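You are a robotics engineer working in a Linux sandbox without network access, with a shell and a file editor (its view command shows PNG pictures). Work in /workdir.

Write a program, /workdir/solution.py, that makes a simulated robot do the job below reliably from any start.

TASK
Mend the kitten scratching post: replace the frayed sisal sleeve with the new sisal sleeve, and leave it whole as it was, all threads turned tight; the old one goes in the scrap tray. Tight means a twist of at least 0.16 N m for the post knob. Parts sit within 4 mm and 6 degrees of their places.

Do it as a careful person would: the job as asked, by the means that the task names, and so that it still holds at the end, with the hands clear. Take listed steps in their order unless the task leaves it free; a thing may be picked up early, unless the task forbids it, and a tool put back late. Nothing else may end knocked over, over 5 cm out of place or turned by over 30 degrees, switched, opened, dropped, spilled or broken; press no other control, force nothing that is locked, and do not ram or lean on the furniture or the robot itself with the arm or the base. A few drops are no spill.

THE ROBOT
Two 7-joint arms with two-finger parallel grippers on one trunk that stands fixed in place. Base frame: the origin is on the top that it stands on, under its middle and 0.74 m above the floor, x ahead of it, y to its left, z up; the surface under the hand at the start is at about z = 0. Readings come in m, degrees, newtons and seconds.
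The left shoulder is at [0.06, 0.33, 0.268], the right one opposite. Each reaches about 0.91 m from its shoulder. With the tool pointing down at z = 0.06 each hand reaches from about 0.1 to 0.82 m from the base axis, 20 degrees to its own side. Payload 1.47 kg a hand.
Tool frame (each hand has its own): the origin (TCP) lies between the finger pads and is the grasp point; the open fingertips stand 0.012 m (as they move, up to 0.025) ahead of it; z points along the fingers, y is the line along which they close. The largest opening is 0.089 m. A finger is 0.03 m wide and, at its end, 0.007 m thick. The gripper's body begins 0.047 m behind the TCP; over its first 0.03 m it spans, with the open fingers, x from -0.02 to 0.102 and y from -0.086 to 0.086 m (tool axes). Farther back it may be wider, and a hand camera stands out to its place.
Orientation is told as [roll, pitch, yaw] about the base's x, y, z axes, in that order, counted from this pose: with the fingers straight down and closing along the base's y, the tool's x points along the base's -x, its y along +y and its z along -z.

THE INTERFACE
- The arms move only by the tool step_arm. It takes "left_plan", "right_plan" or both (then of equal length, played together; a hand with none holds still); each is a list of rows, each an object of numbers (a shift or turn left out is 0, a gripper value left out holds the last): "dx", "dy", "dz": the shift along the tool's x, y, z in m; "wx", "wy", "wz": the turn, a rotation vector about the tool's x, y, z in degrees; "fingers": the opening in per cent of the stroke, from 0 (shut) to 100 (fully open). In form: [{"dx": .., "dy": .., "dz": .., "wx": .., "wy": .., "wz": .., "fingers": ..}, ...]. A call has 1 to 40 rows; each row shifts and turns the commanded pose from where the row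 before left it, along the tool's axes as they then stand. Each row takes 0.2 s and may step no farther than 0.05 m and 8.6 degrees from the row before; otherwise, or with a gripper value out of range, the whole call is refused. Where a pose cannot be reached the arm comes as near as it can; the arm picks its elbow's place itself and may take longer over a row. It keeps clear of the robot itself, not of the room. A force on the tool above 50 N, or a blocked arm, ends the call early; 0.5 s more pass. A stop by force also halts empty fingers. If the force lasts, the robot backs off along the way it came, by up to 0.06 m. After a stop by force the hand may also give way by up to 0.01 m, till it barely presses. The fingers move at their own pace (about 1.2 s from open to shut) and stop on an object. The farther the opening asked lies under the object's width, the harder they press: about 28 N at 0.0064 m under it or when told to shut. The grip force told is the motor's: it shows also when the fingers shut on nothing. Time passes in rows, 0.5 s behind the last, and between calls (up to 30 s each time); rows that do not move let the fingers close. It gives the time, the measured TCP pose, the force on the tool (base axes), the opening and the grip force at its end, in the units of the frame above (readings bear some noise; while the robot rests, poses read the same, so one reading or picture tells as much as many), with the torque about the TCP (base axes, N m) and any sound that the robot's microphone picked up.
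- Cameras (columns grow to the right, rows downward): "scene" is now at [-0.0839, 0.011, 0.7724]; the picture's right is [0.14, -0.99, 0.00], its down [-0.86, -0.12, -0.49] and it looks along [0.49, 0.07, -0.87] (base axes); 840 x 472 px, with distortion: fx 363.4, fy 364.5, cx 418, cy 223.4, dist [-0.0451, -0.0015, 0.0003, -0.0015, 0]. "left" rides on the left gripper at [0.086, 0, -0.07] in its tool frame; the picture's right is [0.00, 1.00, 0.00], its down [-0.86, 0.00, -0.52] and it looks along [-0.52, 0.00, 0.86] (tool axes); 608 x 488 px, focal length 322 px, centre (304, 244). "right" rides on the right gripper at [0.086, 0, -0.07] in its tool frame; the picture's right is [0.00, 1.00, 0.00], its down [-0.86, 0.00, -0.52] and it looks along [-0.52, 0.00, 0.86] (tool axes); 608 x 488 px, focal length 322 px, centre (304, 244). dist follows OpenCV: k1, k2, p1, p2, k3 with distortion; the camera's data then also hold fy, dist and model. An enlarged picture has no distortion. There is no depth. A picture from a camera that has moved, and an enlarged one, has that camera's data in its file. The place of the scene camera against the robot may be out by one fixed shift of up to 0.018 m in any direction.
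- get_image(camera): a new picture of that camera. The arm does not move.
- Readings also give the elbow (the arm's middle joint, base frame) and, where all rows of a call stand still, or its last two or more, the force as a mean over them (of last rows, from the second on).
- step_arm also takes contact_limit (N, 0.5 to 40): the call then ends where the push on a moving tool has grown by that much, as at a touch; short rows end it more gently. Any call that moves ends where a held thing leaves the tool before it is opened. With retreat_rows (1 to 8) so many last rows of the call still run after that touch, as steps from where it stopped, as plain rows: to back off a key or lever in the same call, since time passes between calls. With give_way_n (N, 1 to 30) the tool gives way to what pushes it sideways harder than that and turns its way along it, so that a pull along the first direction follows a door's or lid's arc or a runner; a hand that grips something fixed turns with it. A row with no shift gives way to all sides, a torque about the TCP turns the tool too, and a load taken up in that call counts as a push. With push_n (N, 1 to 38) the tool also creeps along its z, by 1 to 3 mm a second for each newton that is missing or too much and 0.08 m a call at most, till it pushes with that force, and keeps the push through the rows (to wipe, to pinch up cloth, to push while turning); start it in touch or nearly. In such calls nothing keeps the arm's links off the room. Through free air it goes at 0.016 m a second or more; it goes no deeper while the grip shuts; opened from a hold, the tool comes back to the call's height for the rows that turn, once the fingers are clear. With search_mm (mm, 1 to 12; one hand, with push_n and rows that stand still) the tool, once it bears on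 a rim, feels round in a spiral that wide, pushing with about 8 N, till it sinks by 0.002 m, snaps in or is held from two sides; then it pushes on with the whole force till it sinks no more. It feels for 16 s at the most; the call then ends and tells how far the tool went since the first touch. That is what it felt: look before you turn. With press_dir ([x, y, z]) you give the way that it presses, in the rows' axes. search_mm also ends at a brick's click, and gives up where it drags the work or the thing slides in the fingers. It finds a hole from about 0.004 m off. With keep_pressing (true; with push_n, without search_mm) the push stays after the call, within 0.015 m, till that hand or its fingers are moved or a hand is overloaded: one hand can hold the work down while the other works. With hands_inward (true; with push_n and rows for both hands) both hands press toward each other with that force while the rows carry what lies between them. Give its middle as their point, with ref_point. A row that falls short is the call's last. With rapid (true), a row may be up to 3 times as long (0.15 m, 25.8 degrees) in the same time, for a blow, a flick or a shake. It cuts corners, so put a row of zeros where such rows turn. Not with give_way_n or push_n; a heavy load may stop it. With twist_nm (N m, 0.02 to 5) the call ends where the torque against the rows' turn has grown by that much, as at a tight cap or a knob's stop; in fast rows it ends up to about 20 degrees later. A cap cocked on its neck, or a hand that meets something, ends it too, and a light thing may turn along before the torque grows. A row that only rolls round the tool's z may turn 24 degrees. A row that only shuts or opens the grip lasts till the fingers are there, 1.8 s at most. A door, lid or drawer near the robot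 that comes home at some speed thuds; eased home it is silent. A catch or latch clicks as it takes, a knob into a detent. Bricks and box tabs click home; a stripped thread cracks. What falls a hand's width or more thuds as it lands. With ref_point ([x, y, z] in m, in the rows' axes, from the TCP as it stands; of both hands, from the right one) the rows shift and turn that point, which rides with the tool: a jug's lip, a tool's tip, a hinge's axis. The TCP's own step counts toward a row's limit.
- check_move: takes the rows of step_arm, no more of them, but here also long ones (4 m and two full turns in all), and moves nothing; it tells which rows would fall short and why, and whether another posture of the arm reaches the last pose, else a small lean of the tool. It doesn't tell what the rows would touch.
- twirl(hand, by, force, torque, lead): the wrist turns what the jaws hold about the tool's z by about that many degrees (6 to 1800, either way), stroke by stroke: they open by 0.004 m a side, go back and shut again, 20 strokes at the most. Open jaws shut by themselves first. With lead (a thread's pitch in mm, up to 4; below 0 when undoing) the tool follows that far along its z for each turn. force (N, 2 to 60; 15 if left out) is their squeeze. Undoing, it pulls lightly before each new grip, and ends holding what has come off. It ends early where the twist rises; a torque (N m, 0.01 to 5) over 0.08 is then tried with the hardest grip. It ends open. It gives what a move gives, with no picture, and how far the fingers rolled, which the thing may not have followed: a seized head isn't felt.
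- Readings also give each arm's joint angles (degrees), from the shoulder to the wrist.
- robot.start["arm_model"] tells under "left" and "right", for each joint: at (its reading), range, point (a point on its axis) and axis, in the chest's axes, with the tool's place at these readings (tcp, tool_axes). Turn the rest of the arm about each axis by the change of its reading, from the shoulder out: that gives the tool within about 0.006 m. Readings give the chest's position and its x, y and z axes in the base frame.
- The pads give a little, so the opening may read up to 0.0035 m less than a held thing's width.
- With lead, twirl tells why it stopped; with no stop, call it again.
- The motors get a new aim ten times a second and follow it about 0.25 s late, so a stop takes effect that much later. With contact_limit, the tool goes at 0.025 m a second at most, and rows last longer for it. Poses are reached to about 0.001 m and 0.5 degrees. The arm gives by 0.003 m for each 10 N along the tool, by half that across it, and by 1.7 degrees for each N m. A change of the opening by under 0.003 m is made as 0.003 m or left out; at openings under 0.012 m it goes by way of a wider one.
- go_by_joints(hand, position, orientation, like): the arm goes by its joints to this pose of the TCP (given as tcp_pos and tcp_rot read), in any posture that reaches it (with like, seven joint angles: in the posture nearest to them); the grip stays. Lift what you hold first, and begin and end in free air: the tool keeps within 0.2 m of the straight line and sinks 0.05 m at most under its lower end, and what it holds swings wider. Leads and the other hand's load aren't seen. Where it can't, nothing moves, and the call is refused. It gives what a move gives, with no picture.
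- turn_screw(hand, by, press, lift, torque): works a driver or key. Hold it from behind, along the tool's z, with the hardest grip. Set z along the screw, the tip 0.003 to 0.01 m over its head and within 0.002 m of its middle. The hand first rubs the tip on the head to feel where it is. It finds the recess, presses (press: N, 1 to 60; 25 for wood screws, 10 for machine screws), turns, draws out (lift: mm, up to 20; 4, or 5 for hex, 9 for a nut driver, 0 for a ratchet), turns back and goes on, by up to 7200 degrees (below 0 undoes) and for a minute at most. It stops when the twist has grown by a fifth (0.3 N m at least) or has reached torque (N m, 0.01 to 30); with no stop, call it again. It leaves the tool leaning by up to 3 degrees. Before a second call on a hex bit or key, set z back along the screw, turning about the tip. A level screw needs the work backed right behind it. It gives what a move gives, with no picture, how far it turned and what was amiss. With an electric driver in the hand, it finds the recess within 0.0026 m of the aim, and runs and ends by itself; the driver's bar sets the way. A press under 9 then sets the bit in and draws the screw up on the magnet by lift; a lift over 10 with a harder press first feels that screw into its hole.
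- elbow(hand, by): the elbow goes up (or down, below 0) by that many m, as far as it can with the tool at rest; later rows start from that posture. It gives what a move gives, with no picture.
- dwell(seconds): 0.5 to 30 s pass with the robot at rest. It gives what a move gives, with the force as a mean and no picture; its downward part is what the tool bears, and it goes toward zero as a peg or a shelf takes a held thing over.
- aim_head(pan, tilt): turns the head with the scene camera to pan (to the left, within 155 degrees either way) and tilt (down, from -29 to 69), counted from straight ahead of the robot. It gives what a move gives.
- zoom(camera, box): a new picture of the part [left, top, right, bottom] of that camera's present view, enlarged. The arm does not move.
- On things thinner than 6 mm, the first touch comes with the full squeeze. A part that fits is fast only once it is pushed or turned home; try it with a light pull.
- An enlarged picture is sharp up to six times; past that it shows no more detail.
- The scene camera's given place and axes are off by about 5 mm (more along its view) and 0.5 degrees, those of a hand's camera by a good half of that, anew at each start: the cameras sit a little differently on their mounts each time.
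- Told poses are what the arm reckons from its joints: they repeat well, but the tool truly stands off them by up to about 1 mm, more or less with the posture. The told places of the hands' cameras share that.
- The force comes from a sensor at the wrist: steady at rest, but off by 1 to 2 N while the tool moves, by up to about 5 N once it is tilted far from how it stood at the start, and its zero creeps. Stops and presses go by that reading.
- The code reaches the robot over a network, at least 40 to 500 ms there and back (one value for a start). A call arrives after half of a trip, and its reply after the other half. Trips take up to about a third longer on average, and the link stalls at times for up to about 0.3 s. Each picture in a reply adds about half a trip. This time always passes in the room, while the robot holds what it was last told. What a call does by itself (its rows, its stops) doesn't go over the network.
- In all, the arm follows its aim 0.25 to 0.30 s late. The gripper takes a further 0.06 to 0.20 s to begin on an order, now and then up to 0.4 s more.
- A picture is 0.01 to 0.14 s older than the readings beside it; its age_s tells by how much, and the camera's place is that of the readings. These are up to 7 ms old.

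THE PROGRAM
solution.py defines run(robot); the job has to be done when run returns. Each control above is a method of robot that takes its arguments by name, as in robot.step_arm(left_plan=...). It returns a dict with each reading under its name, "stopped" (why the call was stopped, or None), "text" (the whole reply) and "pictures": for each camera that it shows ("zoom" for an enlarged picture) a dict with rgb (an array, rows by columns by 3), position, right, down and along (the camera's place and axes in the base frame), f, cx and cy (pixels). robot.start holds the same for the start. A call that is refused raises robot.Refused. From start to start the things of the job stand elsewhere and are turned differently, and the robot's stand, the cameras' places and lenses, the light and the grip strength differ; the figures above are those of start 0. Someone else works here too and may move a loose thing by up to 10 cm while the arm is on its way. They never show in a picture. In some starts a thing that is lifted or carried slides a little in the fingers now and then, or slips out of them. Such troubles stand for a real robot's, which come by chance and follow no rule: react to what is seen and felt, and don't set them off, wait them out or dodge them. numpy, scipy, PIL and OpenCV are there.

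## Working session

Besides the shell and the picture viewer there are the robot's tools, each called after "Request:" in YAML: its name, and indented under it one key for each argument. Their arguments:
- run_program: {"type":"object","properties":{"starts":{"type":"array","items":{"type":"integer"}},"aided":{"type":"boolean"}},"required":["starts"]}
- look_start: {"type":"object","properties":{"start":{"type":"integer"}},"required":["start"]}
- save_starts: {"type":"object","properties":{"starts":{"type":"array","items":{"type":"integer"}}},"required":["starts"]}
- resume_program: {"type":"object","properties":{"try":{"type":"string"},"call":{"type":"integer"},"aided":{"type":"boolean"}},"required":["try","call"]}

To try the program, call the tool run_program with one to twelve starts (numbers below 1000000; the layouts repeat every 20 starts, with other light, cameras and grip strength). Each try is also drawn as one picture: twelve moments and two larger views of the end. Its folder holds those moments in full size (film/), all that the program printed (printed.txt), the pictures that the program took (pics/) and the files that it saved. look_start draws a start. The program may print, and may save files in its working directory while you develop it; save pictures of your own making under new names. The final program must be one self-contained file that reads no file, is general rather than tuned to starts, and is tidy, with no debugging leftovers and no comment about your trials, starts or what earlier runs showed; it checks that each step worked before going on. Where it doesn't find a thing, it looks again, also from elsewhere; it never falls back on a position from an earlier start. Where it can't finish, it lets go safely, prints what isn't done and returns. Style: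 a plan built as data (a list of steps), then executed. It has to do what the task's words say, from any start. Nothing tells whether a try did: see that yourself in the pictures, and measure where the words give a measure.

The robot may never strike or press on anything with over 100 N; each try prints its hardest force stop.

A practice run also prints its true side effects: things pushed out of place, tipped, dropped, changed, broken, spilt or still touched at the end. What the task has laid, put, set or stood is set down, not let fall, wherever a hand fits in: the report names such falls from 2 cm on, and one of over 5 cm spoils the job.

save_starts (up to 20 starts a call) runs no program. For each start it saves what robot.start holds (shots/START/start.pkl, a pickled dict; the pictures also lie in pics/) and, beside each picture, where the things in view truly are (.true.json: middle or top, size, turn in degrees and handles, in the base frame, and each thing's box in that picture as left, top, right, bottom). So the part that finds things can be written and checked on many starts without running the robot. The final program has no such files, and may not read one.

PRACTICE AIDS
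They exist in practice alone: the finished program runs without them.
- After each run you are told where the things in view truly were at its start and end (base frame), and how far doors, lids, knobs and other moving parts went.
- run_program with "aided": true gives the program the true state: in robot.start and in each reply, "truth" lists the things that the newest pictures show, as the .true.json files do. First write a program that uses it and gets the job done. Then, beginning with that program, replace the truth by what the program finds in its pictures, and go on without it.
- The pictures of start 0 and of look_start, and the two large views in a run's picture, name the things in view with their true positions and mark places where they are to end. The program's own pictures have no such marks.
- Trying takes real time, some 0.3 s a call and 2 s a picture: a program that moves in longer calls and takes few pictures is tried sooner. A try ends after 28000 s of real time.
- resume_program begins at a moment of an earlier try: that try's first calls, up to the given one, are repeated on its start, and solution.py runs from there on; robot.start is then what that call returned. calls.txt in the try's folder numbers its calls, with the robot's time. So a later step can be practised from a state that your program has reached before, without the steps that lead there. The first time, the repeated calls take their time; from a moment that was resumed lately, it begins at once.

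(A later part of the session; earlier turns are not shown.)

```bash
cd /workdir && cat src/5_job.py
```

```text
# ------------------------------------------------------------------------------------------------ job

BINDS, COMES_OFF = "rose to the torque", "come off"     # the robot's words for why a twirl ends
LEAST_LEAN = -40.0
VIEWING_LEAN = 50.0     # beyond it the hand's camera looks over what stands beneath the fingers
FINGER_TIP = np.array([0.015, 0.0, 0.026])      # its corner in the tool frame
SAG = 0.026             # how far a sleeve can slide down and yet be held
END_FOR_END = 20.0      # the drawback of putting the toy arm back the other way round
STRAYS = np.linspace(0, 0.16, 9)    # by how much routes may stray from the plain ones, until one is clear
OTHER_LEANS = (0, -20, 15, -40, 30)
WIDE, NARROW = 0.028, 0.014     # how much wider than a part the fingers open
# For ever tighter places: that margin, the other leans to try, and how much closer than usual the hand may come.
TIGHTER = [(WIDE, (), 0.0), (NARROW, (), 0.0), (NARROW, OTHER_LEANS, 0.003), (0.01, OTHER_LEANS, 0.01),
           (0.01, OTHER_LEANS, 0.02)]
PROBES = [np.zeros(2)] + [size * heading(angle) for size, count in ((1.0, 6), (1.85, 12))
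                          for angle in sorted(np.arange(count) * 360 / count, key=lambda angle: abs(wrap(angle, 180)))]


def most_lean(part):
    """Beyond this lean the hand's camera would meet the table beside the part."""
    return max(30.0, part.lean + 15)


def rod_rise(part):
    """How far over its seat a part is clear of the stud."""
    return STUD_TOP + (0.04 if part.lean else 0.03) - part.seat


def viewing_rise(part):
    """From how far over its grasp pose the hand's camera has a good view of the part."""
    return 0.1 if part in SLEEVES else 0.075


def levelled(part, place, floor):
    """The place that the part settles into on a level floor."""
    axis = unit(place.axis * ([0, 0, 1] if abs(place.axis[2]) > 0.7 else [1, 1, 0]))
    turn = Rotation.from_rotvec(np.cross(place.axis, axis)).as_matrix()
    return Place(np.r_[place.xy, floor + half_height(part, axis)], turn @ place.axes)


def lies_level(place):
    return abs(wrap(place.tilt, 90)) < 3


def grasp_point(part, place, axis, yaw, lean):
    """Where to hold the part: a sleeve near its end, a squat part with the fingertips, which keep off the ground."""
    if part in SLEEVES:
        return place.centre + part.grip * axis
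    tool = tool_axes(yaw, lean)
    point = place.centre - (part.grip if lies_level(place) else min(part.grip, 0.014)) * tool[:, 2]
    if lean:
        point[2] = max(point[2], place.z - half_height(part, axis) + FINGER_TIP @ abs(tool[2]))
    return point


def grasps(part, place, other_leans=()):
    """Tool poses at which to take the part, each followed by the lean that would then hold it upright.

    The other leans are for tight places; with them, a lying sleeve is held less deep.
    """
    options = []
    ends = [place.axis] if part in (KNOB, TOY) else [axis for axis in (place.axis, -place.axis) if axis[2] > -0.4]
    for axis in ends:
        if part is TOY:
            yaws = place.yaw + np.array([0, 180])
        elif norm(axis[:2]) < 0.1:
            yaws = place.yaw + np.arange(0, 360, 18 if other_leans else 45 if part is KNOB else 36)
        else:
            yaws = bearing(axis) + np.array([0, 180])
        for yaw in yaws:
            slope = wrap(np.degrees(np.arctan2(axis[:2] @ heading(yaw), axis[2])) - 30) + 30
            for other, lean in enumerate((np.clip(part.lean - slope, LEAST_LEAN, most_lean(part)), *other_leans)):
                shallow = 0.012 if other and part in SLEEVES and axis[2] < 0.4 else 0.0
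                options.append([*grasp_point(part, place, axis, yaw, lean) + [0, 0, shallow], yaw, lean, lean + slope])
    return np.array(options)


def pinches(part, place):
    """Tool poses at which to pinch a part in a tight place: the toy arm at an end, one on its side by its faces."""
    if part is TOY:
        points, yaws = place.points(TOY_BALLS * [1, 0, 0.7]), place.yaw + np.array([0, 25, -25])
    elif part.height < STROKE and abs(place.axis[2]) < 0.7:
        upward = unit([0, 0, 1] - place.axis[2] * place.axis)
        points, yaws = [place.centre + part.radius / 2 * upward], bearing(place.axis) + np.array([90])
    else:
        return np.zeros((0, 5))
    return np.array([[*(point - 0.016 * tool_axes(yaw, lean)[:, 2]), yaw, lean]
                     for point in points for yaw, lean in grid(np.r_[yaws, yaws + 180], OTHER_LEANS[:3])])


def unlikeness(poses, other):
    """How much the poses differ from another one; up to 1 is little."""
    return norm(wrap(poses[:, :5] - other) / [0.015, 0.015, 0.015, 15, 15])


class Job:
    """The skills that the steps of the plan use. One arm works at a time while the other one rests."""

    def __init__(self, robot):
        link = Link(robot)
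        self.arm, self.other = Arm(link, "right"), Arm(link, "left")
        self.bench = Bench(link, [self.arm, self.other])
        self.held = None        # the part in the fingers
        self.grasp = None       # its place in the tool frame
        self.grip_width = 0.0   # the opening that it leaves them
        self.first_sight = None  # its place, and the hand's view of it, when the jaws had shut
        self.tried = []         # grasp poses tried since a part was last lifted

    # ---- moving about

    def front(self, opening=None):
        """Balls in the tool frame that cover the fingers and what they hold."""
        if self.held:
            return np.vstack([finger_balls(self.held.width + NARROW), self.grasp.balls(part_balls(self.held))])
        return finger_balls(opening or self.arm.reading("width"))

    def travel(self, goals, rise=0.0, opening=None, drawbacks=0.0, spare=0.0, squeeze=0.0):
        """Go to a pose by rise over the goal that is best, by its route and its drawback; gives that goal.

        A part is carried on a way that is short and low. A sleeve, which may hang lower than known, shuns the rod.
        """
        blocks = self.bench.blocks(spare)
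        if self.held in SLEEVES:
            blocks = np.vstack([blocks, block(self.bench.places[FOOT].xy, STUD_TOP + SAG, radius=self.held.radius)])
        for stray in STRAYS:
            routes = self.arm.routes(goals, rise, stray)
            costs = self.arm.rehearse(routes, self.front(opening), blocks, self.other, squeeze)
            if np.isfinite(costs).any():
                break
        if stray: print('  STRAY', stray, np.isfinite(costs).sum(), len(costs))  # DEV
        if self.held:
            costs += (norm(np.diff(routes[..., :3], axis=1)) * (2 + 5 * (routes[:, 1:, 2] + routes[:, :-1, 2]))).sum(1)
        costs += np.repeat(drawbacks + 0.3 * RANDOM.random(len(goals)), len(Arm.DETOURS))
        for _ in range(20):
            best = np.argmin(costs)
            if not np.isfinite(costs[best]):
                break
            if self.arm.can_take(routes[best]):
                self.arm.way_back = []
                self.arm.move(*routes[best, 1:-1], speed=0.15 if self.held else 0.22, opening=opening)
                self.arm.way_back = routes[best, -2::-1]
                return routes[best, -1]
            costs[(routes[:, -1] == routes[best, -1]).all(1)] += 1
            costs[best] = np.inf
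        raise NoWay(f"the {self.arm.side} arm has no clear way")

    def rest(self):
        """Take the working arm aside, out of the other's way and of the scene camera's view."""
        places = [self.arm.shoulder + 0.38 * heading(angle * np.sign(self.arm.shoulder[1])) for angle in (50, 60)]
        if norm(self.arm.aim.xy - places).min() > 0.01:
            goals = [pose(xy, 0.48, self.arm.easy_yaw(xy)) for xy in places]
            try:
                self.travel(goals)
            except NoWay:
                way_back, self.arm.way_back = self.arm.way_back, []
                self.arm.move(*way_back, speed=0.1)
                self.travel(goals)
        if self.arm.twisted:
            self.arm.untwist()

    def change_arms(self):
        self.rest()
        self.arm, self.other = self.other, self.arm

    def efforts(self, arm, goals, rise, opening, spare=0.0, squeeze=0.0):
        """For each goal, the cost of this arm's best route to it with an empty hand."""
        costs = arm.rehearse(arm.routes(goals, rise), finger_balls(opening), self.bench.blocks(spare), squeeze=squeeze)
        return costs.reshape(len(goals), -1).min(1)

    def reach(self, goals, rise=0.0, opening=STROKE, onward=None, drawbacks=0.0, squeeze=0.0, turn=None):
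        """Like travel, with the arm that better suits the goals and the onward poses, which follow after this turn."""
        if self.arm.twisted:
            self.rest()
        costs, extras = {self.arm: 0.0, self.other: 0.5}, {}
        for arm in costs:
            extras[arm] = drawbacks
            if onward:
                turns = arm.unwound(onward)[:, 3] - arm.unwound(goals)[:, 3:4]
                going_on = self.efforts(arm, onward, 0.2, opening) + (turns / 110) ** 2
                if turn is not None:
                    going_on += END_FOR_END * (abs(wrap(turns - turn)) > 90)
                extras[arm] = drawbacks + going_on.min(1, initial=50)
            costs[arm] += (self.efforts(arm, goals, rise, opening, squeeze=squeeze) + extras[arm]).min()
        for arm in sorted(costs, key=costs.get):
            if np.isfinite(costs[arm]):
                if arm is not self.arm:
                    self.change_arms()
                try:
                    return self.travel(goals, rise, opening, extras[arm], squeeze=squeeze)
                except NoWay:
                    continue
        raise NoWay("neither arm has a clear way")

    def lower(self, goal, beyond=0.0, speed=0.025):
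        """Go down to the goal, and by beyond past it, or until a touch; gives how far over the goal that ends."""
        self.arm.move(raised(goal, -beyond), speed=speed, touch=TOUCH_N)
        return self.arm.aim.z - goal[2]

    def slide(self, z, speed):
        """Let the held part down along the rod, giving way sideways, to z or till it rests; gives the way left."""
        for _ in range(6):
            before = self.arm.aim.z
            touched = self.arm.move(at_height(self.arm.pose, z), speed=speed, touch=SEAT_N, give_way=GIVE_WAY_N)
            if not touched or before - self.arm.aim.z < 0.0015:
                break
        return self.arm.aim.z - z

    def rise(self, least=0.0):
        """Go straight up until the fingers and their load are over whatever stands beneath them."""
        front, blocks = self.front(), self.bench.blocks()
        lowest = (self.arm.aim.points(front[:, :3])[:, 2] - front[:, 3]).min()
        top = blocks[outside(self.arm.aim.centre, blocks) < 0.02, -1].max(initial=TRAY.top)
        way = max(top + (SAG + 0.008 if self.held in SLEEVES else 0.012) - lowest, least)
        if way > 0.002:
            self.arm.move(raised(self.arm.pose, way), speed=0.06)

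    def hover(self, goal):
        """Shift, at the present height, to right over the goal."""
        self.arm.move(at_height(goal, self.arm.aim.z), speed=0.06)

    # ---- looking

    def look_over(self):
        self.bench.look_over(self.arm, self.arm.tool.balls(self.front()))

    def confirm(self, part):
        """With the hand over the part, see where it is; a round part on the rod is wherever the post is."""
        if part in self.bench.stack:
            self.look_over()
            if part is not TOY and self.bench.places[part].tilt < 1:
                return True
        elif self.arm.pose[4] > VIEWING_LEAN + 8 and lies_level(self.bench.places[part]):
            self.arm.move([*self.arm.pose[:4], VIEWING_LEAN], speed=0.06)
        return self.bench.confirm(part, self.arm)

    def find(self, part):
        """A part whose place is not known is looked for from more and more sides."""
        if part in self.bench.places:
            return
        self.rest()
        views, finds = [self.bench.eyes.scene()], []
        for xy in self.bench.lookouts(part):
            try:
                self.reach([pose(xy, 0.36 + self.bench.overhang, yaw, -20) for yaw in range(0, 360, 30)])
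            except NoWay:
                continue
            views.append(self.bench.eyes.hand(self.arm))
            if finds:
                self.look_over()
            if len(views) > 2:
                finds.append(self.bench.search(part, views, xy))
            if best_of(finds)[1] > SURE:
                break
        place, score = best_of(finds)
        if score < LIKELY / 2:
            self.bench.doubts.clear()
            raise Trouble(f"the {part.name} is nowhere to be seen")
        self.bench.note(part, place)
        self.bench.overhang = 0.0

    # ---- taking parts up

    def tries(self, goals):
        """How often each grasp pose has been tried."""
        return sum((unlikeness(goals, tried) < 1.5 for tried in self.tried), np.zeros(len(goals)))

    def reach_over(self, part, onward):
        """Bring a hand over the part; gives the grasp pose.

        In a tight place the fingers open less, the hand leans any way, and it may come closer to low things.
        """
        place, on_post, rise = self.bench.places[part], part in self.bench.stack, viewing_rise(part)
        if on_post:
            rise = max(rod_rise(part) + self.bench.seat(part).z - place.z, min(rod_rise(part), rise))
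        turn = self.bench.seat(part).yaw - place.yaw if part is TOY else None
        for margin, leans, squeeze in TIGHTER:
            if leans:
                self.rest()
            goals = grasps(part, place, () if on_post else leans)[:, :5]
            if leans or self.tries(goals).max() < 2:
                with suppress(NoWay):
                    return self.reach(goals, rise, part.width + margin, onward, 10 * self.tries(goals), squeeze, turn)
        print('  NOWAY', part.name)  # DEV
        raise NoWay(f"no hand gets at the {part.name}")

    def get_round(self, part, goal):
        """Lower the open fingers round the part; tells whether they got there.

        From the second try on they give way to what they meet, and so wedge in beside a part that lies against it.
        """
        left = self.lower(goal)
        if part in self.bench.stack:
            return left < 0.005
        if 0.005 <= left < part.width and len(self.tried) > 1:
            left = self.slide(goal[2], 0.01)
            print('  WEDGE', part.name, round(1000 * (self.arm.aim.z - goal[2])), np.round(1000 * (self.arm.aim.xy - goal[:2])))  # DEV
        return left < 0.005 and self.bench.stays(part, self.arm)

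    def close_in(self, part, goal, kind):
        """From over the goal, look again and go down round the part; gives the grasp of this kind, if it got there."""
        self.tried.append(goal)
        if self.confirm(part):
            options = kind(part, self.bench.places[part])
            changes = unlikeness(options, goal)
            if (changes < 1).any():
                option = options[np.argmin(changes)]
< truncated lines 307-373 >
... if self.arm.reading("width") < self.grip_width - 0.0045 or not self.arm.squeezes:
            raise Slipped(f"the fingers do not hold the {self.held.name}")

    def hold(self, part, grasp, width):
        """Lift the part that the fingers have shut on, at this width and with this place in the tool frame."""
        if self.arm.reading("width") > width + 0.0045:
            raise Trouble(f"the fingers do not shut squarely on the {part.name}")
        self.held, self.grasp, self.grip_width = part, grasp, width
        self.check_grip()
        self.bench.doubts.clear()
        self.first_sight = self.arm.tool @ grasp, self.bench.eyes.hand(self.arm)
        self.rise()

    def lift(self, part, upright):
        """Lift the part, which the fingers have taken across its round body."""
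        place = self.bench.doubt(part)
        turn = place.yaw - self.arm.pose[3] if part is TOY else 0.0
        axes = tool_axes(0.0, upright).T @ Place.at((0, 0), 0, turn).axes
        self.hold(part, Place((self.arm.tool.inverse() @ place).centre * [1, 0, 1], axes), part.width + 0.001)
        self.check_hold()
        self.rise()
        self.tried.clear()

    def check_hold(self):
        """Feel and see how the part now sits in the fingers."""
        self.check_grip()
        self.grasp = self.bench.in_hand(self.held, self.grasp, self.first_sight, self.arm)

    def pick(self, part, onward=None):
        """Take the part up; tells whether it lay level, so that its place in the fingers is well known."""
        upright = self.approach(part, onward)
        level = lies_level(self.bench.places[part])
        self.arm.fingers(part.width - 0.009)
        self.lift(part, upright)
        return level

    def take(self, part, onward):
        """End with the part held the way it is mounted. One that lay wrong is set down better and taken anew."""
        for _ in range(6):
            if self.pick(part, onward) and self.holds_well():
                return
            self.park()
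        raise Trouble(f"the {part.name} does not come to sit well in the fingers")

    def upright_lean(self):
        """The lean at which the held part stands upright."""
        return np.degrees(np.arctan2(-self.grasp.axis[0], -self.grasp.axis[2]))

    def holds_well(self):
        return abs(self.upright_lean() - self.held.lean) < 10 and abs(norm(self.grasp.centre) - self.held.grip) < 0.012

    # ---- putting parts down

    def turned(self, yaw, lean):
        """The held part's place, counted from the grasp point, with the tool turned this way."""
        return Place(np.zeros(3), tool_axes(yaw, lean)) @ self.grasp

    def carrying(self, xy, floor, yaw, lean):
        """The tool pose at which the held part rests at this place."""
        turned = self.turned(yaw, lean)
        return pose(xy - turned.xy, floor + half_height(self.held, turned.axis) - turned.z, yaw, lean)

    def release(self, place):
        """Let go of the part, which rests at this place, and draw the hand off."""
        part, self.held = self.held, None
        self.bench.note(part, place)
        self.arm.fingers(part.width + NARROW)
        self.rise(0.0 if part in self.bench.stack else viewing_rise(part))
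        if not self.confirm(part):
            raise Trouble(f"the {part.name} did not stay where it was put")

    def set_down(self, goal, floor):
        if self.lower(raised(goal, 0.01)) > 0.004 or self.lower(goal, 0.012, speed=0.01) < -0.011:
            self.check_grip()
            raise Trouble(f"the {self.held.name} did not come to rest at the right height")
        self.release(levelled(self.held, self.arm.aim @ self.grasp, floor))

    def park(self):
        """Set the held part down on a free spot: upright or, where the hand can't lean so far, a quarter turn off.

        A squat part that is set down somewhat aslant settles by itself.
        """
        part, upright = self.held, self.upright_lean()
        slack = 180 if part is TOY else 27 if part.height < part.width else 6
        slope = next(slope for slope in (0, 90, -90, 180)
                     if LEAST_LEAN - slack < wrap(upright - slope) < most_lean(part) + slack)
        lean = np.clip(wrap(upright - slope), LEAST_LEAN - 6, most_lean(part) + 6)
        spots = self.bench.free_spots(part, self.turned(0.0, lean))
        goals = [self.carrying(spot[:2], 0.0, spot[2], lean) for spot in spots]
        drawbacks = 20 * spots[:, 3]
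        if slope:
            regrasps = [pose(spot[:2] + part.grip * heading(yaw), 0.03, yaw, LEAST_LEAN)
                        for spot, yaw in zip(spots, spots[:, 2] + 90 - slope)]
            drawbacks += np.minimum(self.efforts(self.arm, regrasps, 0.075, part.width + WIDE, spare=0.005), 100)
        self.set_down(self.travel(goals, 0.06, drawbacks=drawbacks, spare=0.015), 0.0)

    def move_aside(self, part):
        self.pick(part, [pose(spot, 0.03, spot[2]) for spot in self.bench.free_spots(part)[:72:3]])
        self.park()

    def lay_in_tray(self, part):
        """Lay a sleeve lengthwise in the scrap tray."""
        tray, turns = self.bench.places[TRAY], grid([0, 180], [0, -9, 9, -18, 18]).sum(1)
        onward = [pose(tray.xy + part.grip * heading(yaw), 0.05, yaw, part.lean - 90) for yaw in tray.yaw + turns]
        self.pick(part, onward)
        for _ in range(3):
            lean = self.upright_lean() - 90
            goal = self.travel([self.carrying(tray.xy, TRAY_FLOOR, yaw, lean) for yaw in tray.yaw + turns], 0.075)
            self.check_hold()
            self.look_over()
            tray = self.bench.places[TRAY]
            off = self.carrying(tray.xy, TRAY_FLOOR, goal[3], self.upright_lean() - 90) - goal
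            if norm(off[:3]) < 0.004 and abs(off[4]) < 3 and abs(wrap(goal[3] - tray.yaw, 180)) < 20:
                return self.set_down(goal, TRAY_FLOOR)
        raise Trouble(f"the {part.name} is out of line with the tray")

    def thread_on(self, part):
        """Take the part over the post and let it down till it is seated, feeling round for the rod if need be."""
        foot = self.bench.places[FOOT]
        yaws = self.bench.seat(part).yaw + np.arange(0, 360, 180 if part is TOY else 36)
        self.take(part, [pose(foot.xy, part.seat + part.height / 2 + part.grip, yaw, part.lean) for yaw in yaws])

        def seated(yaw):
            turn = self.turned(0.0, self.upright_lean()).yaw
            z = part.seat + (THREAD_LENGTH if part is KNOB else 0.0)
            return self.carrying(self.bench.places[FOOT].xy, z, yaw - turn, self.upright_lean())

        if part is KNOB:
            yaws = self.arm.easy_yaw(foot.xy) + np.array([-20, 0, 20])
        drawbacks = (0, END_FOR_END) if part is TOY else 0
        goal = self.travel([seated(yaw) for yaw in yaws], rod_rise(part), drawbacks=drawbacks)
        self.check_hold()
        self.look_over()
        goal = min((seated(yaw) for yaw in yaws), key=lambda option: abs(wrap(option[3] - goal[3])))
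        if norm(goal[:2] - self.arm.aim.xy) > 0.02 or not self.holds_well():
            raise Trouble(f"the {part.name} is out of line with the post")
        self.hover(goal)
        self.feel_for_rod(raised(goal, THREAD_LENGTH if part is KNOB else ROD_TOP - part.seat))
        if part is not KNOB:
            self.slide(min(goal[2] + 0.006, self.arm.aim.z), 0.025)
            if self.slide(goal[2] - 0.015, 0.008) - 0.015 > (0.02 if part.lean else 0.005):
                raise Trouble(f"the {part.name} sticks on the rod")
        print('  seated', round(1000 * (self.arm.aim.z - goal[2]), 1))  # DEV
        self.check_grip()

    def feel_for_rod(self, on_tip):
        """From over the pose where the held part meets the tip of the rod or stud, try round until it goes on."""
        self.lower(raised(on_tip, 0.003))
        for probe in PROBES:
            shift = (0.0018 if self.held is KNOB else 0.0035) * norm(probe) * heading(on_tip[3] + bearing(probe))
            shifted = pose(on_tip[:2] + shift, *on_tip[2:])
            self.hover(shifted)
            if self.held is KNOB:
                left = self.lower(raised(shifted, -0.009), speed=0.008)
            else:
                left = self.slide(on_tip[2] - (0.02 if self.held.lean else 0.011), 0.01)
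            if left < 0.005:
                return
            self.check_grip()
            self.arm.move(raised(self.arm.pose, 0.004), speed=0.02)
        raise Trouble(f"the {self.held.name} does not find the rod")

    def turn_knob(self, by, torque):
        lead = THREAD_PITCH_MM if by > 0 else -THREAD_PITCH_MM
        return self.arm.act("twirl", hand=self.arm.side, by=by, force=20, torque=torque, lead=lead)

    def twirl(self, way, torque, reason):
        """Turn the knob until the robot stops, which has to be for this reason; gives the number of turns.

        A knob that binds while it is undone is eased half a turn the other way.
        """
        turns = 0.0
        for _ in range(7):
            stopped = self.turn_knob(1800 * way, torque)
            turns += abs(self.arm.link.now.get("fingers rolled", 0.0)) / 360
            if reason in stopped:
                return turns
            if BINDS in stopped:
                self.turn_knob(200, TIGHT_NM)
            elif stopped:
                raise Trouble(f"turning the post knob: {stopped}")
        raise Trouble("the post knob does not come to the end of its thread")

    # ---- steps; each can be begun again after a trouble

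    def survey(self):
        self.withdraw()
        self.bench.survey(self.bench.eyes.glance())

    def calibrate(self):
        """Look at the toy arm's balls from two sides and heights with each hand, to learn how the cameras sit."""
        self.withdraw()
        self.look_over()
        post = self.bench.places[FOOT].xy
        views = [self.bench.eyes.closer(np.r_[post, 0.1], 0.25)]
        for _ in range(2):
            self.change_arms()
            for z, turn in ((0.44, -90), (0.33, -90), (0.33, 90), (0.44, 90)):
                try:
                    self.travel([pose(post, z, self.arm.easy_yaw(post) + turn)], opening=STROKE)
                except NoWay:
                    continue
                views.append(self.bench.eyes.hand(self.arm))
        self.bench.calibrate(views)

    def unscrew(self, part):
        self.find(part)
        if part not in self.bench.stack:
            return self.lay_aside(part)
        upright = self.approach(part)
        self.twirl(-1, LOOSEN_NM, COMES_OFF)
        self.bench.note(part, Place.at(self.arm.tool.xy, self.arm.tool.z - part.grip))
        self.lift(part, upright)
        self.park()

    def lay_aside(self, part):
        self.find(part)
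        if part in self.bench.stack or self.bench.is_over(part, TRAY, 0.03):
            self.move_aside(part)

    def clear_foot(self, *parts):
        for part in parts:
            self.find(part)
            if self.bench.is_over(part, FOOT, 0.03):
                self.move_aside(part)

    def scrap(self, part):
        self.find(part)
        if not self.bench.lies_in_tray(part):
            self.lay_in_tray(part)
            self.look_over()
        if not self.bench.lies_in_tray(part):
            raise Trouble(f"the {part.name} does not lie in the tray")

    def mount(self, part):
        self.thread_on(part)
        self.release(self.bench.seat(part))
        if part is TOY and self.bench.toy_askew > 2.5:
            raise Trouble(f"the {part.name} sits askew")

    def screw_on(self, part):
        self.find(part)
        if part in self.bench.stack:
            self.unscrew(part)
        if self.bench.places[part].z < TOY.seat and self.bench.under_toy(part):
            self.move_aside(TOY)
            self.move_aside(part)
        if self.bench.toy_askew > 2.5:
            self.mount(TOY)
        self.thread_on(part)
        self.held = None
        self.bench.note(part, self.bench.seat(part))
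        advance = self.twirl(1, TIGHT_NM, BINDS) * THREAD_PITCH_MM / 1000
        self.rise()
        self.look_over()
        if advance < THREAD_LENGTH / 2 or self.bench.over_seat(part, self.arm) > THREAD_LENGTH - 0.002:
            raise Trouble(f"the {part.name} has jammed above its seat")
        self.rest()
        self.bench.review()
        if self.bench.toy_askew > 5:
            raise Trouble(f"the {TOY.name} has turned with the {part.name}")

    def withdraw(self):
        self.change_arms()
        self.change_arms()

    def make_safe(self):
        """After a trouble: set down what is still held, if need be right beneath the hand, and lift that clear."""
        try:
            if self.held:
                self.check_grip()
                self.rise()
                self.check_hold()
                self.look_over()
                self.park()
        except Trouble as trouble:
            if self.held and not isinstance(trouble, Slipped):
                self.lower(at_height(self.arm.pose, 0.02))
                self.tried.append(self.arm.pose)
        if self.held:
            self.bench.lose(self.held, self.arm.aim.xy)
            self.held = None
        if self.arm.squeezes or self.arm.reading("width") < 0.06:
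            self.arm.fingers(self.arm.reading("width") + 0.03)
        self.rise()
        self.rest()


# ----------------------------------------------------------------------------------------------- plan

PLAN = [
    ("find the post, the tray and the leaflet", Job.survey),
    ("measure the post and the cameras", Job.calibrate),
    ("find the new sleeve", Job.find, NEW),
    ("unscrew the post knob and lay it aside", Job.unscrew, KNOB),
    ("lay the toy arm aside", Job.lay_aside, TOY),
    ("lay the brush ring aside", Job.lay_aside, BRUSH),
    ("lay the oak ring aside", Job.lay_aside, OAK),
    ("lay the frayed sleeve in the scrap tray", Job.scrap, OLD),
    ("take what has fallen on the foot off it", Job.clear_foot, TOY, BRUSH, OAK, KNOB),
    ("put the new sleeve on", Job.mount, NEW),
    ("put the oak ring back", Job.mount, OAK),
    ("put the brush ring back", Job.mount, BRUSH),
    ("put the toy arm back", Job.mount, TOY),
    ("screw the post knob on tight", Job.screw_on, KNOB),
    ("take the hands clear", Job.withdraw),
]
ATTEMPTS = 7


def attempt(job, title, skill, *arguments):
    """Run a skill; tells whether it worked. No error may keep the robot from letting go safely."""
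    try:
        skill(job, *arguments)
    except Exception as error:
        print(f"{title}: {error if isinstance(error, Trouble) else repr(error)}")
        return False
    return True


def run(robot):
    job = Job(robot)
    for index, step in enumerate(PLAN):
        for _ in range(ATTEMPTS):
            if attempt(job, *step):
                break
            attempt(job, "let go safely", Job.make_safe)
        else:
            attempt(job, *PLAN[-1])
            print("Not done: " + "; ".join(title for title, *_ in PLAN[index:]))
            return
    print("The scratching post is mended.")
```

```bash
cd /workdir && sed -n 300,376p src/5_job.py
```

```text
        """From over the goal, look again and go down round the part; gives the grasp of this kind, if it got there."""
        self.tried.append(goal)
        if self.confirm(part):
            options = kind(part, self.bench.places[part])
            changes = unlikeness(options, goal)
            if (changes < 1).any():
                option = options[np.argmin(changes)]
                self.hover(option[:5])
                if self.get_round(part, option[:5]):
                    return option
                self.rise(0.05)
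        return None

    def approach(self, part, onward=None):
        """Put the open fingers round the part; gives the lean at which they would hold it upright."""
        for failures in range(7):
            self.find(part)
            if failures == 3 and self.pull_clear(part):
                continue
            try:
                if part is TOY and self.bench.places[part].tilt > 50:
                    self.tip_over()
                    continue
                option = self.close_in(part, self.reach_over(part, onward), partial(grasps, other_leans=OTHER_LEANS))
                if option is not None:
                    return option[5]
            except NoWay:
                if not self.pull_clear(part):
                    self.bench.doubt(part)
        if part in self.bench.places:
            self.bench.doubt(part)
        raise Trouble(f"the fingers do not get round the {part.name}")

    def tip_over(self):
        """Push the toy arm over: from its balls onto its side, or from its side onto its underside."""
        place = self.bench.places[TOY]
        ways = heading(place.yaw + np.array([90, -90]))
        room = outside(place.xy + 0.08 * ways, self.bench.blocks()).min(1)
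        away = ways[np.argmax(room if place.tilt > 170 else -ways @ place.axis[:2])]
        z = place.z - depth_of(TOY, place) + 0.058
        goals = np.array([pose(place.xy - 0.042 * away, z, place.yaw + turn) for turn in (0, 180)])
        if min(abs(place.tilt - TOY_ON_SIDE), 180 - place.tilt) > 10 or self.tries(goals).any():
            raise NoWay(f"the {TOY.name} has no room to tip over")
        goal = self.reach(goals, 0.05, 0.013, squeeze=0.004)
        self.tried.append(goal)
        self.bench.forget(TOY)
        if self.lower(goal) < 0.004:
            self.arm.move(pose(place.xy + 0.025 * away, *goal[2:]), speed=0.02, touch=TOUCH_N)
        self.rise(0.05)

    def pull_clear(self, part):
        """Pinch a part that lies in a tight place and put it down on a free spot; tells whether a hand got at it."""
        goals, width = pinches(part, self.bench.places[part]), 0.036 if part is TOY else part.height
        if not len(goals) or part in self.bench.stack:
            return False
        for margin, _, squeeze in TIGHTER:
            with suppress(NoWay):
                goal = self.reach(goals, viewing_rise(part), width + margin, None, 10 * self.tries(goals), squeeze)
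                break
        else:
            print('  NOPINCH', part.name)  # DEV
            return False
        print('  PINCH', part.name)  # DEV
        if self.close_in(part, goal, pinches) is not None:
            self.arm.fingers(0.0)
            self.hold(part, self.arm.tool.inverse() @ self.bench.doubt(part), max(self.arm.reading("width"), 0.015))
            spots = self.bench.free_spots(part, self.turned(0.0, goal[4]))
            goals = [at_height(self.carrying(spot[:2], 0.0, spot[2], goal[4]), 0.02) for spot in spots]
            self.lower(self.travel(goals, 0.08, drawbacks=20 * spots[:, 3], spare=0.015))
            self.release(self.arm.aim @ self.grasp)
        return True

    def check_grip(self):
        if self.arm.reading("width") < self.grip_width - 0.0045 or not self.arm.squeezes:
            raise Slipped(f"the fingers do not hold the {self.held.name}")

    def hold(self, part, grasp, width):
```

```bash
cd /workdir && cat src/4_bench.py
```

```text
# ---------------------------------------------------------------------------------------------- bench

ON_LEVEL = (0.003, 0.003, 0, 0, 0, 3)
ANY_WAY = (0.003, 0.003, 0.005, 6, 6, 4)
IN_JAWS = (0.0007, 0, 0.0007, 0, 1.5, 0)
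LIKELY, SURE = 0.17, 0.3    # scores of a match
BETTER = 0.12               # by how much a match must beat the one at the expected place

# What to look for first, how far round (the toy arm, once that is found), in what steps and over what turn.
SURVEY = [(LEAFLET, 0.5, 0.02, 360), (TRAY, 0.5, 0.015, 180), (TOY, 0.4, 0.008, 180), (FOOT, 0.03, 0.006, 90),
          (BOARD, 0.06, 0.006, 180)]


def recheck(measure, place, guesses, freedom, axes=np.eye(3), finest=FINE):
    """The place, or one that grows from the guesses and scores clearly better; with its score."""
    score = measure(place[None], finest)[0]
    other, other_score = locate(measure, guesses, freedom, axes, finest)
    print('  recheck %.2f %.2f' % (score, other_score), *np.round(1000 * (other.centre - place.centre) @ axes, 1), '|', *np.round(Rotation.from_matrix(other.axes @ place.axes.T).as_rotvec(degrees=True) @ axes, 1))  # DEV
    return (other, other_score) if other_score > max(score + BETTER, LIKELY) else (place, score)


def track(part, measure, place, slide):
    """A held part's place and its score, if it has not slid along its axis by more than this."""
    shifts, turns = np.linspace(-0.012, 0.012, 17), np.arange(-9, 10, 3) if part is TOY else [0]
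    changes = grid(shifts, [0], shifts[abs(shifts) < slide + 0.001], [0], np.arange(-12, 13, 2), turns)
    freedom = (*IN_JAWS[:5], 1.5 * (part is TOY))
    return recheck(measure, place, moved(place, changes, place.axes), freedom, place.axes, FINEST)


def depth_of(part, places):
    """How far the whole part reaches under its middle."""
    depth = half_height(part, places.axis)
    if part is TOY:
        depth = np.maximum(depth, BALL.radius - (places.axes[..., 2, :] @ TOY_BALLS.T).min(-1))
    return depth


def sunk(part, places):
    """How deep the part would be in the table."""
    return np.maximum(depth_of(part, places) - places.z - 0.002, 0)


def is_within(part, place, points):
    """Whether the points lie in the round body of a part at this place."""
    local = place.inverse().points(points)
    return (norm(local[:, :2]) < part.width / 2) & (abs(local[:, 2]) < part.height / 2)


class Bench:
    """What is known of where things are, and the looking that keeps it true."""

    def __init__(self, link, arms):
        self.arms, self.eyes = arms, Eyes(link, arms)
        self.places = {}
        self.last_seen = {}     # x and y of the parts whose place is not known
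        self.doubts = []        # places at which a part was sought in vain
        self.overhang = 0.0     # how far over the stud a lost part may stand
        self.toy_turn = 0.0     # of the toy arm against the foot, as found
        self.as_found = None    # the scene camera's view before the work

    # ---- knowing

    @property
    def stack(self):
        """The parts that are on the rod."""
        return [thing for thing, place in self.places.items()
                if isinstance(thing, Part) and norm(place.xy - self.places[FOOT].xy) < ROD_RADIUS]

    def seat(self, part):
        foot = self.places[FOOT]
        return Place.at(foot.xy, part.seat + part.height / 2, foot.yaw + self.toy_turn * (part is TOY))

    def note(self, part, place):
        self.places[part] = place

    def shift(self, thing, place):
        """Note a thing's new place; the foot takes along what is on its rod."""
        change = place @ self.places[thing].inverse()
        for part in self.stack * (thing is FOOT):
            self.note(part, change @ self.places[part])
        self.note(thing, place)

    def forget(self, part):
        place = self.places.pop(part)
        self.last_seen[part] = place.xy
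        return place

    def doubt(self, part):
        self.doubts.append(self.places[part])
        return self.forget(part)

    def lose(self, part, xy):
        """Note where a part has left the fingers. Over the post, it may have caught on the stud."""
        self.last_seen[part] = xy
        self.overhang = part.height if norm(xy - self.places[FOOT].xy) < 0.06 else 0.0

    def is_over(self, part, slab, margin=0.0):
        plan = block(self.places[slab].xy, 0, slab.half, self.places[slab].yaw)
        return part in self.places and outside(self.places[part].centre, [plan])[0] < margin

    def lies_in_tray(self, part):
        """Whether the part rests on the tray's floor."""
        return self.is_over(part, TRAY) and self.places[part].z < TRAY_FLOOR + part.width / 2 + 0.006

    def under_toy(self, part):
        """Whether the toy arm, on the post, is in the way of a hand that comes down on the part."""
        return TOY in self.stack and outside(self.places[part].centre, blocks_of(TOY, self.places[TOY])).min() < 0.035

    @property
    def toy_askew(self):
        """How far the toy arm is turned from the way it was found."""
        return abs(wrap(self.places[TOY].yaw - self.seat(TOY).yaw, 180)) if TOY in self.stack else 90.0

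    @property
    def table(self):
        """The least and the greatest x and y of what stands on the table."""
        standing = np.vstack([corners(slab, self.places[slab])[:, :2] for slab in (BOARD, LEAFLET)]
                             + [arm.shoulder for arm in self.arms])
        return standing.min(0), standing.max(0)

    def blocks(self, spare=0.0):
        """All obstacles: the robot's mast and arm bases, the rod, the things, and any furniture beside the table.

        Tall ones are grown by spare.
        """
        blocks = [block((0, 0), 0.12, radius=0.06), block((-0.1, 0), 0.9, (0.1, 0.015))]
        blocks += [block(arm.shoulder, 0.33, radius=0.075) for arm in self.arms]
        if BOARD in self.places:
            (_, right), (_, left) = self.table
            blocks += [block((0, y), 0.2, (2.0, 0.5)) for y in (right - 0.76, left + 0.76)]
            blocks.append(block(self.places[FOOT].xy, STUD_TOP + self.overhang, radius=ROD_RADIUS + self.overhang / 4))
        blocks = np.array(blocks + [each for thing, place in self.places.items() for each in blocks_of(thing, place)])
        blocks[:, -2] += spare * np.minimum(blocks[:, -1] / 0.1, 1) ** 2
        return blocks

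    def free_spots(self, part, turned=UNMOVED):
        """Rows [x, y, yaw, drawback] at which the part, turned this way at yaw 0, has room on the bare table.

        The best ones are near the post and away from the open ends of the tent-shaped leaflet.
        """
        (low, high), post = np.add(self.table, [[0.14, 0], [0, 0]]), self.places[FOOT].xy
        spots = grid(np.arange(low[0], high[0], 0.007), np.arange(low[1], high[1], 0.015), np.arange(0, 360, 30))
        balls, blocks = Place(np.zeros(3), turned.axes).balls(part_balls(part)), self.blocks()
        centres = Place.at(spots[:, :2], 0.0, spots[:, 2]).points(balls[:, :3])[..., :2]
        gaps = np.vstack([(outside(batch, blocks) - balls[:, 3, None]).min(1) for batch in batches(centres, 2000)])
        room, elbow_room = gaps.min(1), gaps[:, blocks[:, -1] > 0.12].min(1)
        open_ends = self.places[LEAFLET].points(np.outer([1, -1], [LEAFLET.half[0], 0, 0]))[:, :2]
        wants = [0.015 - room, 0.08 - elbow_room, 0.22 - norm(spots[:, None, :2] - open_ends).min(1)]
        spots = np.column_stack([spots, norm(spots[:, :2] - post) + [5, 2, 1.5] @ np.maximum(wants, 0)])
        left = (room > 0.003) & (elbow_room > 0.05) & ((centres >= low) & (centres <= high)).all((1, 2))
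        left &= norm(spots[:, :2] - self.last_seen.get(part, post)) > 0.07
        chosen = []
        while len(chosen) < 14 and left.any():
            apart = norm(spots[:, :2] - spots[left][np.argmin(spots[left, 3]), :2])
            chosen.append(spots[left & (apart == 0)])
            left &= apart > 0.07
        if not chosen:
            raise Trouble(f"there is no room for the {part.name}")
        return np.vstack(chosen)

    def floor(self, points):
        """The height of what a loose part would lie on at these points."""
        low, cell = points.reshape(-1, 2).min(0), 0.003
        index = np.round((points - low) / cell).astype(int)
        cells = low + cell * np.stack(np.indices(index.reshape(-1, 2).max(0) + 1), -1)
        tray = self.places[TRAY]
        blocks = [blocks_of(thing, place) for thing, place in self.places.items() if thing is not LEAFLET]
        blocks = np.vstack([*blocks, block(tray.xy, TRAY_FLOOR, TRAY.half, tray.yaw)])
        blocks = blocks[blocks[:, -1] < 0.07]
        return ((outside(cells, blocks) < 0) * blocks[:, -1]).max(-1)[index[..., 0], index[..., 1]]

    def support(self, sticks):
        """The heights and slopes at which straight things [x, y, heading, length] lie on the floor."""
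        xy, way, length = sticks[:, :2], sticks[:, 2], sticks[:, 3]
        steps = length[:, None] * np.linspace(0.03, 0.47, 8 if length.max() > 0.1 else 4)
        ahead, behind = self.floor(xy[:, None] + np.multiply.outer([1, -1], steps[..., None] * heading(way)[:, None]))
        height, slope = np.full(len(xy), -1.0), np.zeros(len(xy))
        for i, j in np.ndindex(steps.shape[1], steps.shape[1]):
            pitch = (ahead[:, i] - behind[:, j]) / (steps[:, i] + steps[:, j])
            middle = behind[:, j] + pitch * steps[:, j]
            height, slope = np.where(middle > height, [middle, pitch], [height, slope])
        return height, slope

    def resting_places(self, part, middle, reach):
        """Guesses at how the part has come to rest: flat or on its side, and leaning where the ground steps."""
        (low, high), shifts = np.add(self.table, [[-0.04, -0.21], [0.12, 0.21]]), np.arange(-reach, reach, 0.008)
        middle, long = np.clip(middle, low, high), part is TOY or part.height > 0.1
        rolls = (0, TOY_ON_SIDE, -TOY_ON_SIDE, 180) if part is TOY else (0, 90)
        spots = grid(middle[0] + shifts, middle[1] + shifts, np.arange(0, 180, 9 if long else 20), rolls)
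        xy = spots[:, :2]
        spots = spots[(norm(xy - middle) < reach) & (norm(xy) > 0.06) & ((xy > low) & (xy < high)).all(1)]
        xy, yaw, roll = spots[:, :2], spots[:, 2], spots[:, 3]
        length, rolled = np.where(roll, part.height, part.width), Place.at((0, 0), 0, 90 * (part is TOY), roll)
        sticks = np.column_stack([xy, yaw + 90, np.maximum(length, TOY_LENGTH * (part is TOY))])
        height, slope = np.hstack([self.support(batch) for batch in batches(sticks, 40000)])
        z = height + np.hypot(1, slope) * depth_of(part, rolled)
        places = Place.at(xy, z, yaw, np.degrees(np.arctan(slope))) @ rolled
        return places[(height < 0.06) & (abs(slope) < 1.5) & ((places.tilt > 1) | (yaw == 0) | (part is TOY))]

    def leaning_places(self, part, changed):
        """Guesses, drawn by lot, at how the part leans on something at the places that look changed."""
        (low, high), marks = np.add(self.table, [[-0.04, -0.1], [0.05, 0.1]]), skin(part)
        cells = grid(*map(np.arange, low, high, [0.008] * 2), np.arange(0.012, 0.05 + part.height / 2, 0.008))
        cells = Place.at(cells[:, :2], cells[:, 2])
        core = np.vstack([np.eye(3), -np.eye(3)]) * min(part.height, part.width) * 0.4
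        cells = cells[np.argsort(-rate(lambda places: changed(places.points(core)), cells))[:8000]]
        turns = Rotation.from_quat(RANDOM.standard_normal((80 * len(cells.z), 4)))
        lots = Place(np.repeat(cells.centre, 80, 0), turns.as_matrix())
        lots = lots[abs(lots.z - half_height(part, lots.axis) - 0.02) < 0.025]
        return lots[np.argsort(-rate(lambda places: changed(places.points(marks)), lots))[:30000]]

    def places_on_rod(self, part):
        """Guesses at how the part has slid down the rod, and at how it has caught aslant on the stud."""
        xy, turns = self.places[FOOT].xy, np.arange(0, 180, 9) if part is TOY else [0]
        top = max([FOOT.top] + [other.seat + other.height for other in self.stack])
        height, turn = grid(np.linspace(KNOB.seat, STUD_TOP, 5) if part is KNOB else [top], turns).T
        level = Place.at(xy, height + part.height / 2, turn)
        side, tilt, turn = grid(np.arange(0, 360, 30), [10, 20, 32], turns).T
        return level, Place.at(xy, ROD_TOP - 0.005, side, tilt) @ Place.at((0, 0), part.height / 2, turn - side)

    def lookouts(self, part):
        """Places from over which to look for the part."""
        (low, high), post = self.table, self.places[FOOT].xy
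        near = self.last_seen.get(part, post) + 0.06 * heading([90, 270])
        return np.clip(np.vstack([near, post + 0.22 * heading([90, 270, 0, 180])]), low + [0.12, 0], high)

    # ---- looking

    def hide(self, views, spared, load=NO_BALLS):
        """Mark in these views what a hand's load and the known things, but for the spared ones, hide."""
        balls = [place.balls(cover(thing)) for thing, place in self.places.items() if thing not in spared]
        if FOOT in self.places and KNOB not in spared:
            balls.append(self.places[FOOT].balls(grid([0], [0], np.arange(0, ROD_TOP - FOOT.top, 0.01), [ROD_RADIUS])))
        for view in views:
            view.hide(np.vstack([load, *balls]))

    def matcher(self, thing, views, within=None, load=NO_BALLS):
        """The thing's matcher in these views, without what is hidden and the places that other parts take up."""
        self.hide(views, (thing, within), load)
        match = matcher(thing, views)
        others = [part for part in self.places if isinstance(part, Part) and part not in (thing, within)]

        def measure(places, tolerance):
            taken = sum(is_within(part, self.places[part], places.centre) for part in others if isinstance(thing, Part))
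            return match(places, tolerance) - taken

        return measure

    def survey(self, view):
        """Find the things of the job, save the new sleeve, in this view."""
        self.places, self.as_found = {}, view
        for thing, reach, step, period in SURVEY:
            xy = self.places[TOY].xy if TOY in self.places else (reach, 0.0)
            middle = Place.at(xy, TOY.seat + TOY.height / 2 if thing is TOY else thing.top)
            guesses = around(middle, reach, np.arange(0, period, 6), step)
            place, score = locate(self.matcher(thing, [view]), guesses, (step / 2, step / 2, 0, 0, 0, 3))
            print('  survey', thing.name, np.round(place.xy, 3), round(place.yaw, 1), round(score, 2))  # DEV
            if score < LIKELY / 2:
                raise Trouble(f"the {thing.name} is not in sight")
            self.note(thing, place)
        self.toy_turn = wrap(self.places[TOY].yaw - self.places[FOOT].yaw)
        for part in (OLD, OAK, BRUSH, TOY, KNOB):
            self.note(part, self.seat(part))

    def calibrate(self, views):
        """Learn the post's exact place, and how the cameras sit, from the toy arm's balls and the foot."""
        toy, foot, sightings = self.places[TOY], self.places[FOOT], []
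        for view in views:
            marks = [(BALL, point) for point in TOY_BALLS]
            for thing, point in marks + [(FOOT, np.array([0, 0, foot.z - toy.z]))] * (view.name == "scene"):
                measure = self.matcher(thing, [view], within=TOY)
                rough = Place(toy.points(point)[0], foot.axes)
                sight = np.linalg.svd((rough.centre - view.camera.centre)[None])[2].T
                aside = np.arange(-0.039, 0.04, 0.003)
                guesses = moved(rough, grid(aside[::4], aside, aside, [0], [0], [0]), sight)
                exact, score = locate(measure, guesses, (0.006, 0.002, 0.002, 0, 0, 0), sight, FINEST)
                if score > SURE:
                    sightings.append((view, point, exact.centre))
        cameras = [view.name for view, _, _ in sightings]
        if cameras.count("scene") < 2 or len(cameras) - cameras.count("scene") < 4:
            raise Trouble("the toy arm's balls do not show clearly")
        toy = self.eyes.calibrate(toy, sightings)
        self.shift(FOOT, Place.at(toy.xy, foot.z, toy.yaw - self.toy_turn))
        grey = self.places[FOOT][None].points(skin(FOOT))
        for arm in self.arms:
            shown = [view.tones_at(grey) for view in views if view.name == arm.side]
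            self.eyes.balance(arm.side, np.array([tone for tones, shows in shown for tone in tones[shows]]))
        for slab in (LEAFLET, TRAY, BOARD):
            self.note(slab, locate(self.matcher(slab, views), around(self.places[slab], 0.06, (-3, 0, 3)), ON_LEVEL)[0])
        foot, _ = refine(self.matcher(FOOT, views), self.places[FOOT], ON_LEVEL)
        self.toy_turn = wrap(toy.yaw - foot.yaw)
        self.shift(FOOT, Place.at(toy.xy, foot.z, foot.yaw))
        self.note(TOY, toy)

    def look_over(self, arm, load):
        """See whether the post, the tray or the leaflet has been moved."""
        views = [self.eyes.scene(), self.eyes.hand(arm)]
        for slab in (LEAFLET, TRAY, FOOT):
            known = self.places[slab]
            measures = [self.matcher(slab, [view], load=load) for view in views[:1 if slab is LEAFLET else 2]]
            staying = max(measure(known[None], FINE)[0] for measure in measures)
            guesses = around(known, 0.12, np.arange(-30, 31, 6), 0.008)
            place, score = best_of(locate(measure, guesses, ON_LEVEL) for measure in measures)
            print('  over', slab.name, '%.2f %.2f' % (staying, score), *np.round(1000 * (place.xy - known.xy), 1), round(wrap(place.yaw - known.yaw), 1), 'MOVED' * int(score > max(staying + BETTER, SURE) and norm(place.xy - known.xy) > .03 * norm(arm.aim.xy - known.xy)))  # DEV
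            unsure = 0.02 if slab is LEAFLET else 0.03 * norm(arm.aim.xy - known.xy)
            if score > max(staying + BETTER, SURE) and norm(place.xy - known.xy) > unsure:
                self.shift(slab, place)

    def settle(self, part, measure, guesses):
        """The part's place and its score. It rests as one of the guesses does, unless the ground is uneven."""
        place, score = locate(measure, guesses, ON_LEVEL)
        rim = (part.width / 2 + 0.003) * heading(np.arange(0, 360, 30))
        even = np.ptp(self.floor(place.balls(part_balls(part))[:, None, :2] + rim)) == 0
        if even and score > SURE and abs(wrap(place.tilt, 90)) < 1:
            return place, score
        pivot = Place.at((0, 0), TOY_BALLS[0, 2])
        rolled = place @ pivot @ Place.at((0, 0), 0, 0, np.arange(0, 360, 10 if part is TOY else 360)) @ pivot.inverse()
        return recheck(lambda places, tolerance: measure(places, tolerance) - 20 * sunk(part, places),
                       place, rolled, ANY_WAY)

    def confirm(self, part, arm):
        """With the hand over the part, see where exactly that is by now; tells whether it is in sight."""
        known, view = self.forget(part), self.eyes.hand(arm)
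        measure = self.matcher(part, [view])
        turns = [0] if known.tilt < 1 and part is not TOY else np.arange(-24, 25, 8)
        place, score = self.settle(part, measure, around(known, 0.015, turns))
        if score < SURE + BETTER:
            other, other_score = self.settle(part, measure, self.resting_places(part, known.xy, 0.13))
            if other_score > max(score + BETTER, SURE):
                place, score = other, other_score
        print('  confirm', part.name, round(score, 2), np.round(place.centre, 4), round(place.tilt), round(place.yaw, 1))  # DEV
        self.note(part, knob_as_seen(place, view) if part is KNOB else place)
        if score < LIKELY:
            self.doubt(part)
        return part in self.places

    def stays(self, part, arm):
        """With the open fingers round the part, tell whether that is still in its place."""
        known = self.places[part]
        place, score = recheck(self.matcher(part, [self.eyes.hand(arm)]), known, around(known, 0.1), ON_LEVEL)
        if score > SURE and norm(np.cross(place.centre - known.centre, known.axis)) > 0.004:
            self.note(part, place)
        return self.places[part] is known

    def over_seat(self, part, arm):
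        """How far over its seat a part on the rod is seen to be."""
        seat = self.seat(part)
        guesses = Place.at(seat.xy, seat.z + np.arange(-0.003, 0.016, 0.001))
        place, score = locate(self.matcher(part, [self.eyes.hand(arm)]), guesses, (0.0002, 0.0002, 0.001, 0, 0, 0))
        print('  over seat', round(score, 2), np.round(1000 * (place.centre - seat.centre), 1))  # DEV
        return place.z - seat.z

    def review(self):
        """With the hands away, see how the foot and the toy arm on it are turned by now."""
        view = self.eyes.closer(np.r_[self.places[FOOT].xy, 0.1], 0.25)
        for thing, most in ((FOOT, 42), (TOY, 90)):
            guesses = around(self.places[thing], 0.01, np.arange(-most, most + 1, 6))
            place, score = locate(self.matcher(thing, [view]), guesses, ON_LEVEL)
            print('  review', thing.name, round(score, 2), np.round(place.xy, 4), round(place.yaw, 1))  # DEV
            if score > SURE:
                self.shift(thing, place)

    def slid(self, part, place):
        """How far along its axis the scene camera sees a held sleeve to be from this place."""
        guesses = moved(place, grid([0], [0], np.arange(-0.048, 0.02, 0.003), [0], [-8, 0, 8], [0]), place.axes)
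        seen, score = locate(self.matcher(part, [self.eyes.closer(place.centre, 0.25)]), guesses,
                             (0.001, 0.002, 0.003, 0, 3, 0), place.axes)
        print('  slid %.2f' % score, *np.round(1000 * (place.inverse() @ seen).centre, 1))  # DEV
        return (place.inverse() @ seen).z if score > SURE else 0.0

    def in_hand(self, part, grasp, first_sight, arm):
        """The held part's place in the tool frame. First_sight is its place and the view when the jaws had shut.

        A sleeve's ribs all look alike to the hand's camera, so the scene camera checks on one that has moved.
        """
        expected, measure = arm.tool @ grasp, tracker(part, *first_sight, self.eyes.hand(arm))
        place, score = track(part, measure, expected, 0.012)
        if part in SLEEVES and (score < 0.5 or norm(place.centre - expected.centre) > 0.001):
            slide = self.slid(part, place)
            if abs(slide) > 0.008:
                place, _ = track(part, measure, place @ Place.at((0, 0), slide), 0.003)
        return arm.tool.inverse() @ place

    def search(self, part, views, middle):
        """Look for the part on the rod and all round this middle; gives its likeliest place with its score.

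        A part that has gone astray is likelier where the first view, the scene camera's, shows a change.
        """
        match, marks, astray = self.matcher(part, views), skin(part), part in self.last_seen
        changed = novelty(self.as_found, views[0])

        def measure(places, tolerance):
            doubts = sum((norm(places.centre - doubted.centre) < 0.02) & (abs(places.axis @ doubted.axis) > 0.9)
                         for doubted in self.doubts)
            off_rod = norm(places.xy - self.places[FOOT].xy) > 2 * ROD_RADIUS
            return match(places, tolerance) - BETTER * (doubts + astray * off_rod * (1 - changed(places.points(marks))))

        level, aslant = self.places_on_rod(part)
        place, score = best_of([self.settle(part, measure, self.resting_places(part, middle, 0.4)),
                                locate(measure, level, np.multiply(ON_LEVEL, 0.4))])
        if astray:
            place, score = recheck(measure, place, aslant, ANY_WAY)
            place, score = recheck(measure, place, self.leaning_places(part, changed), np.multiply(ANY_WAY, 1.5))
        print('  search', part.name, round(score, 2), np.round(place.centre, 4), round(place.tilt), round(place.yaw, 1))  # DEV
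        return place, score
```

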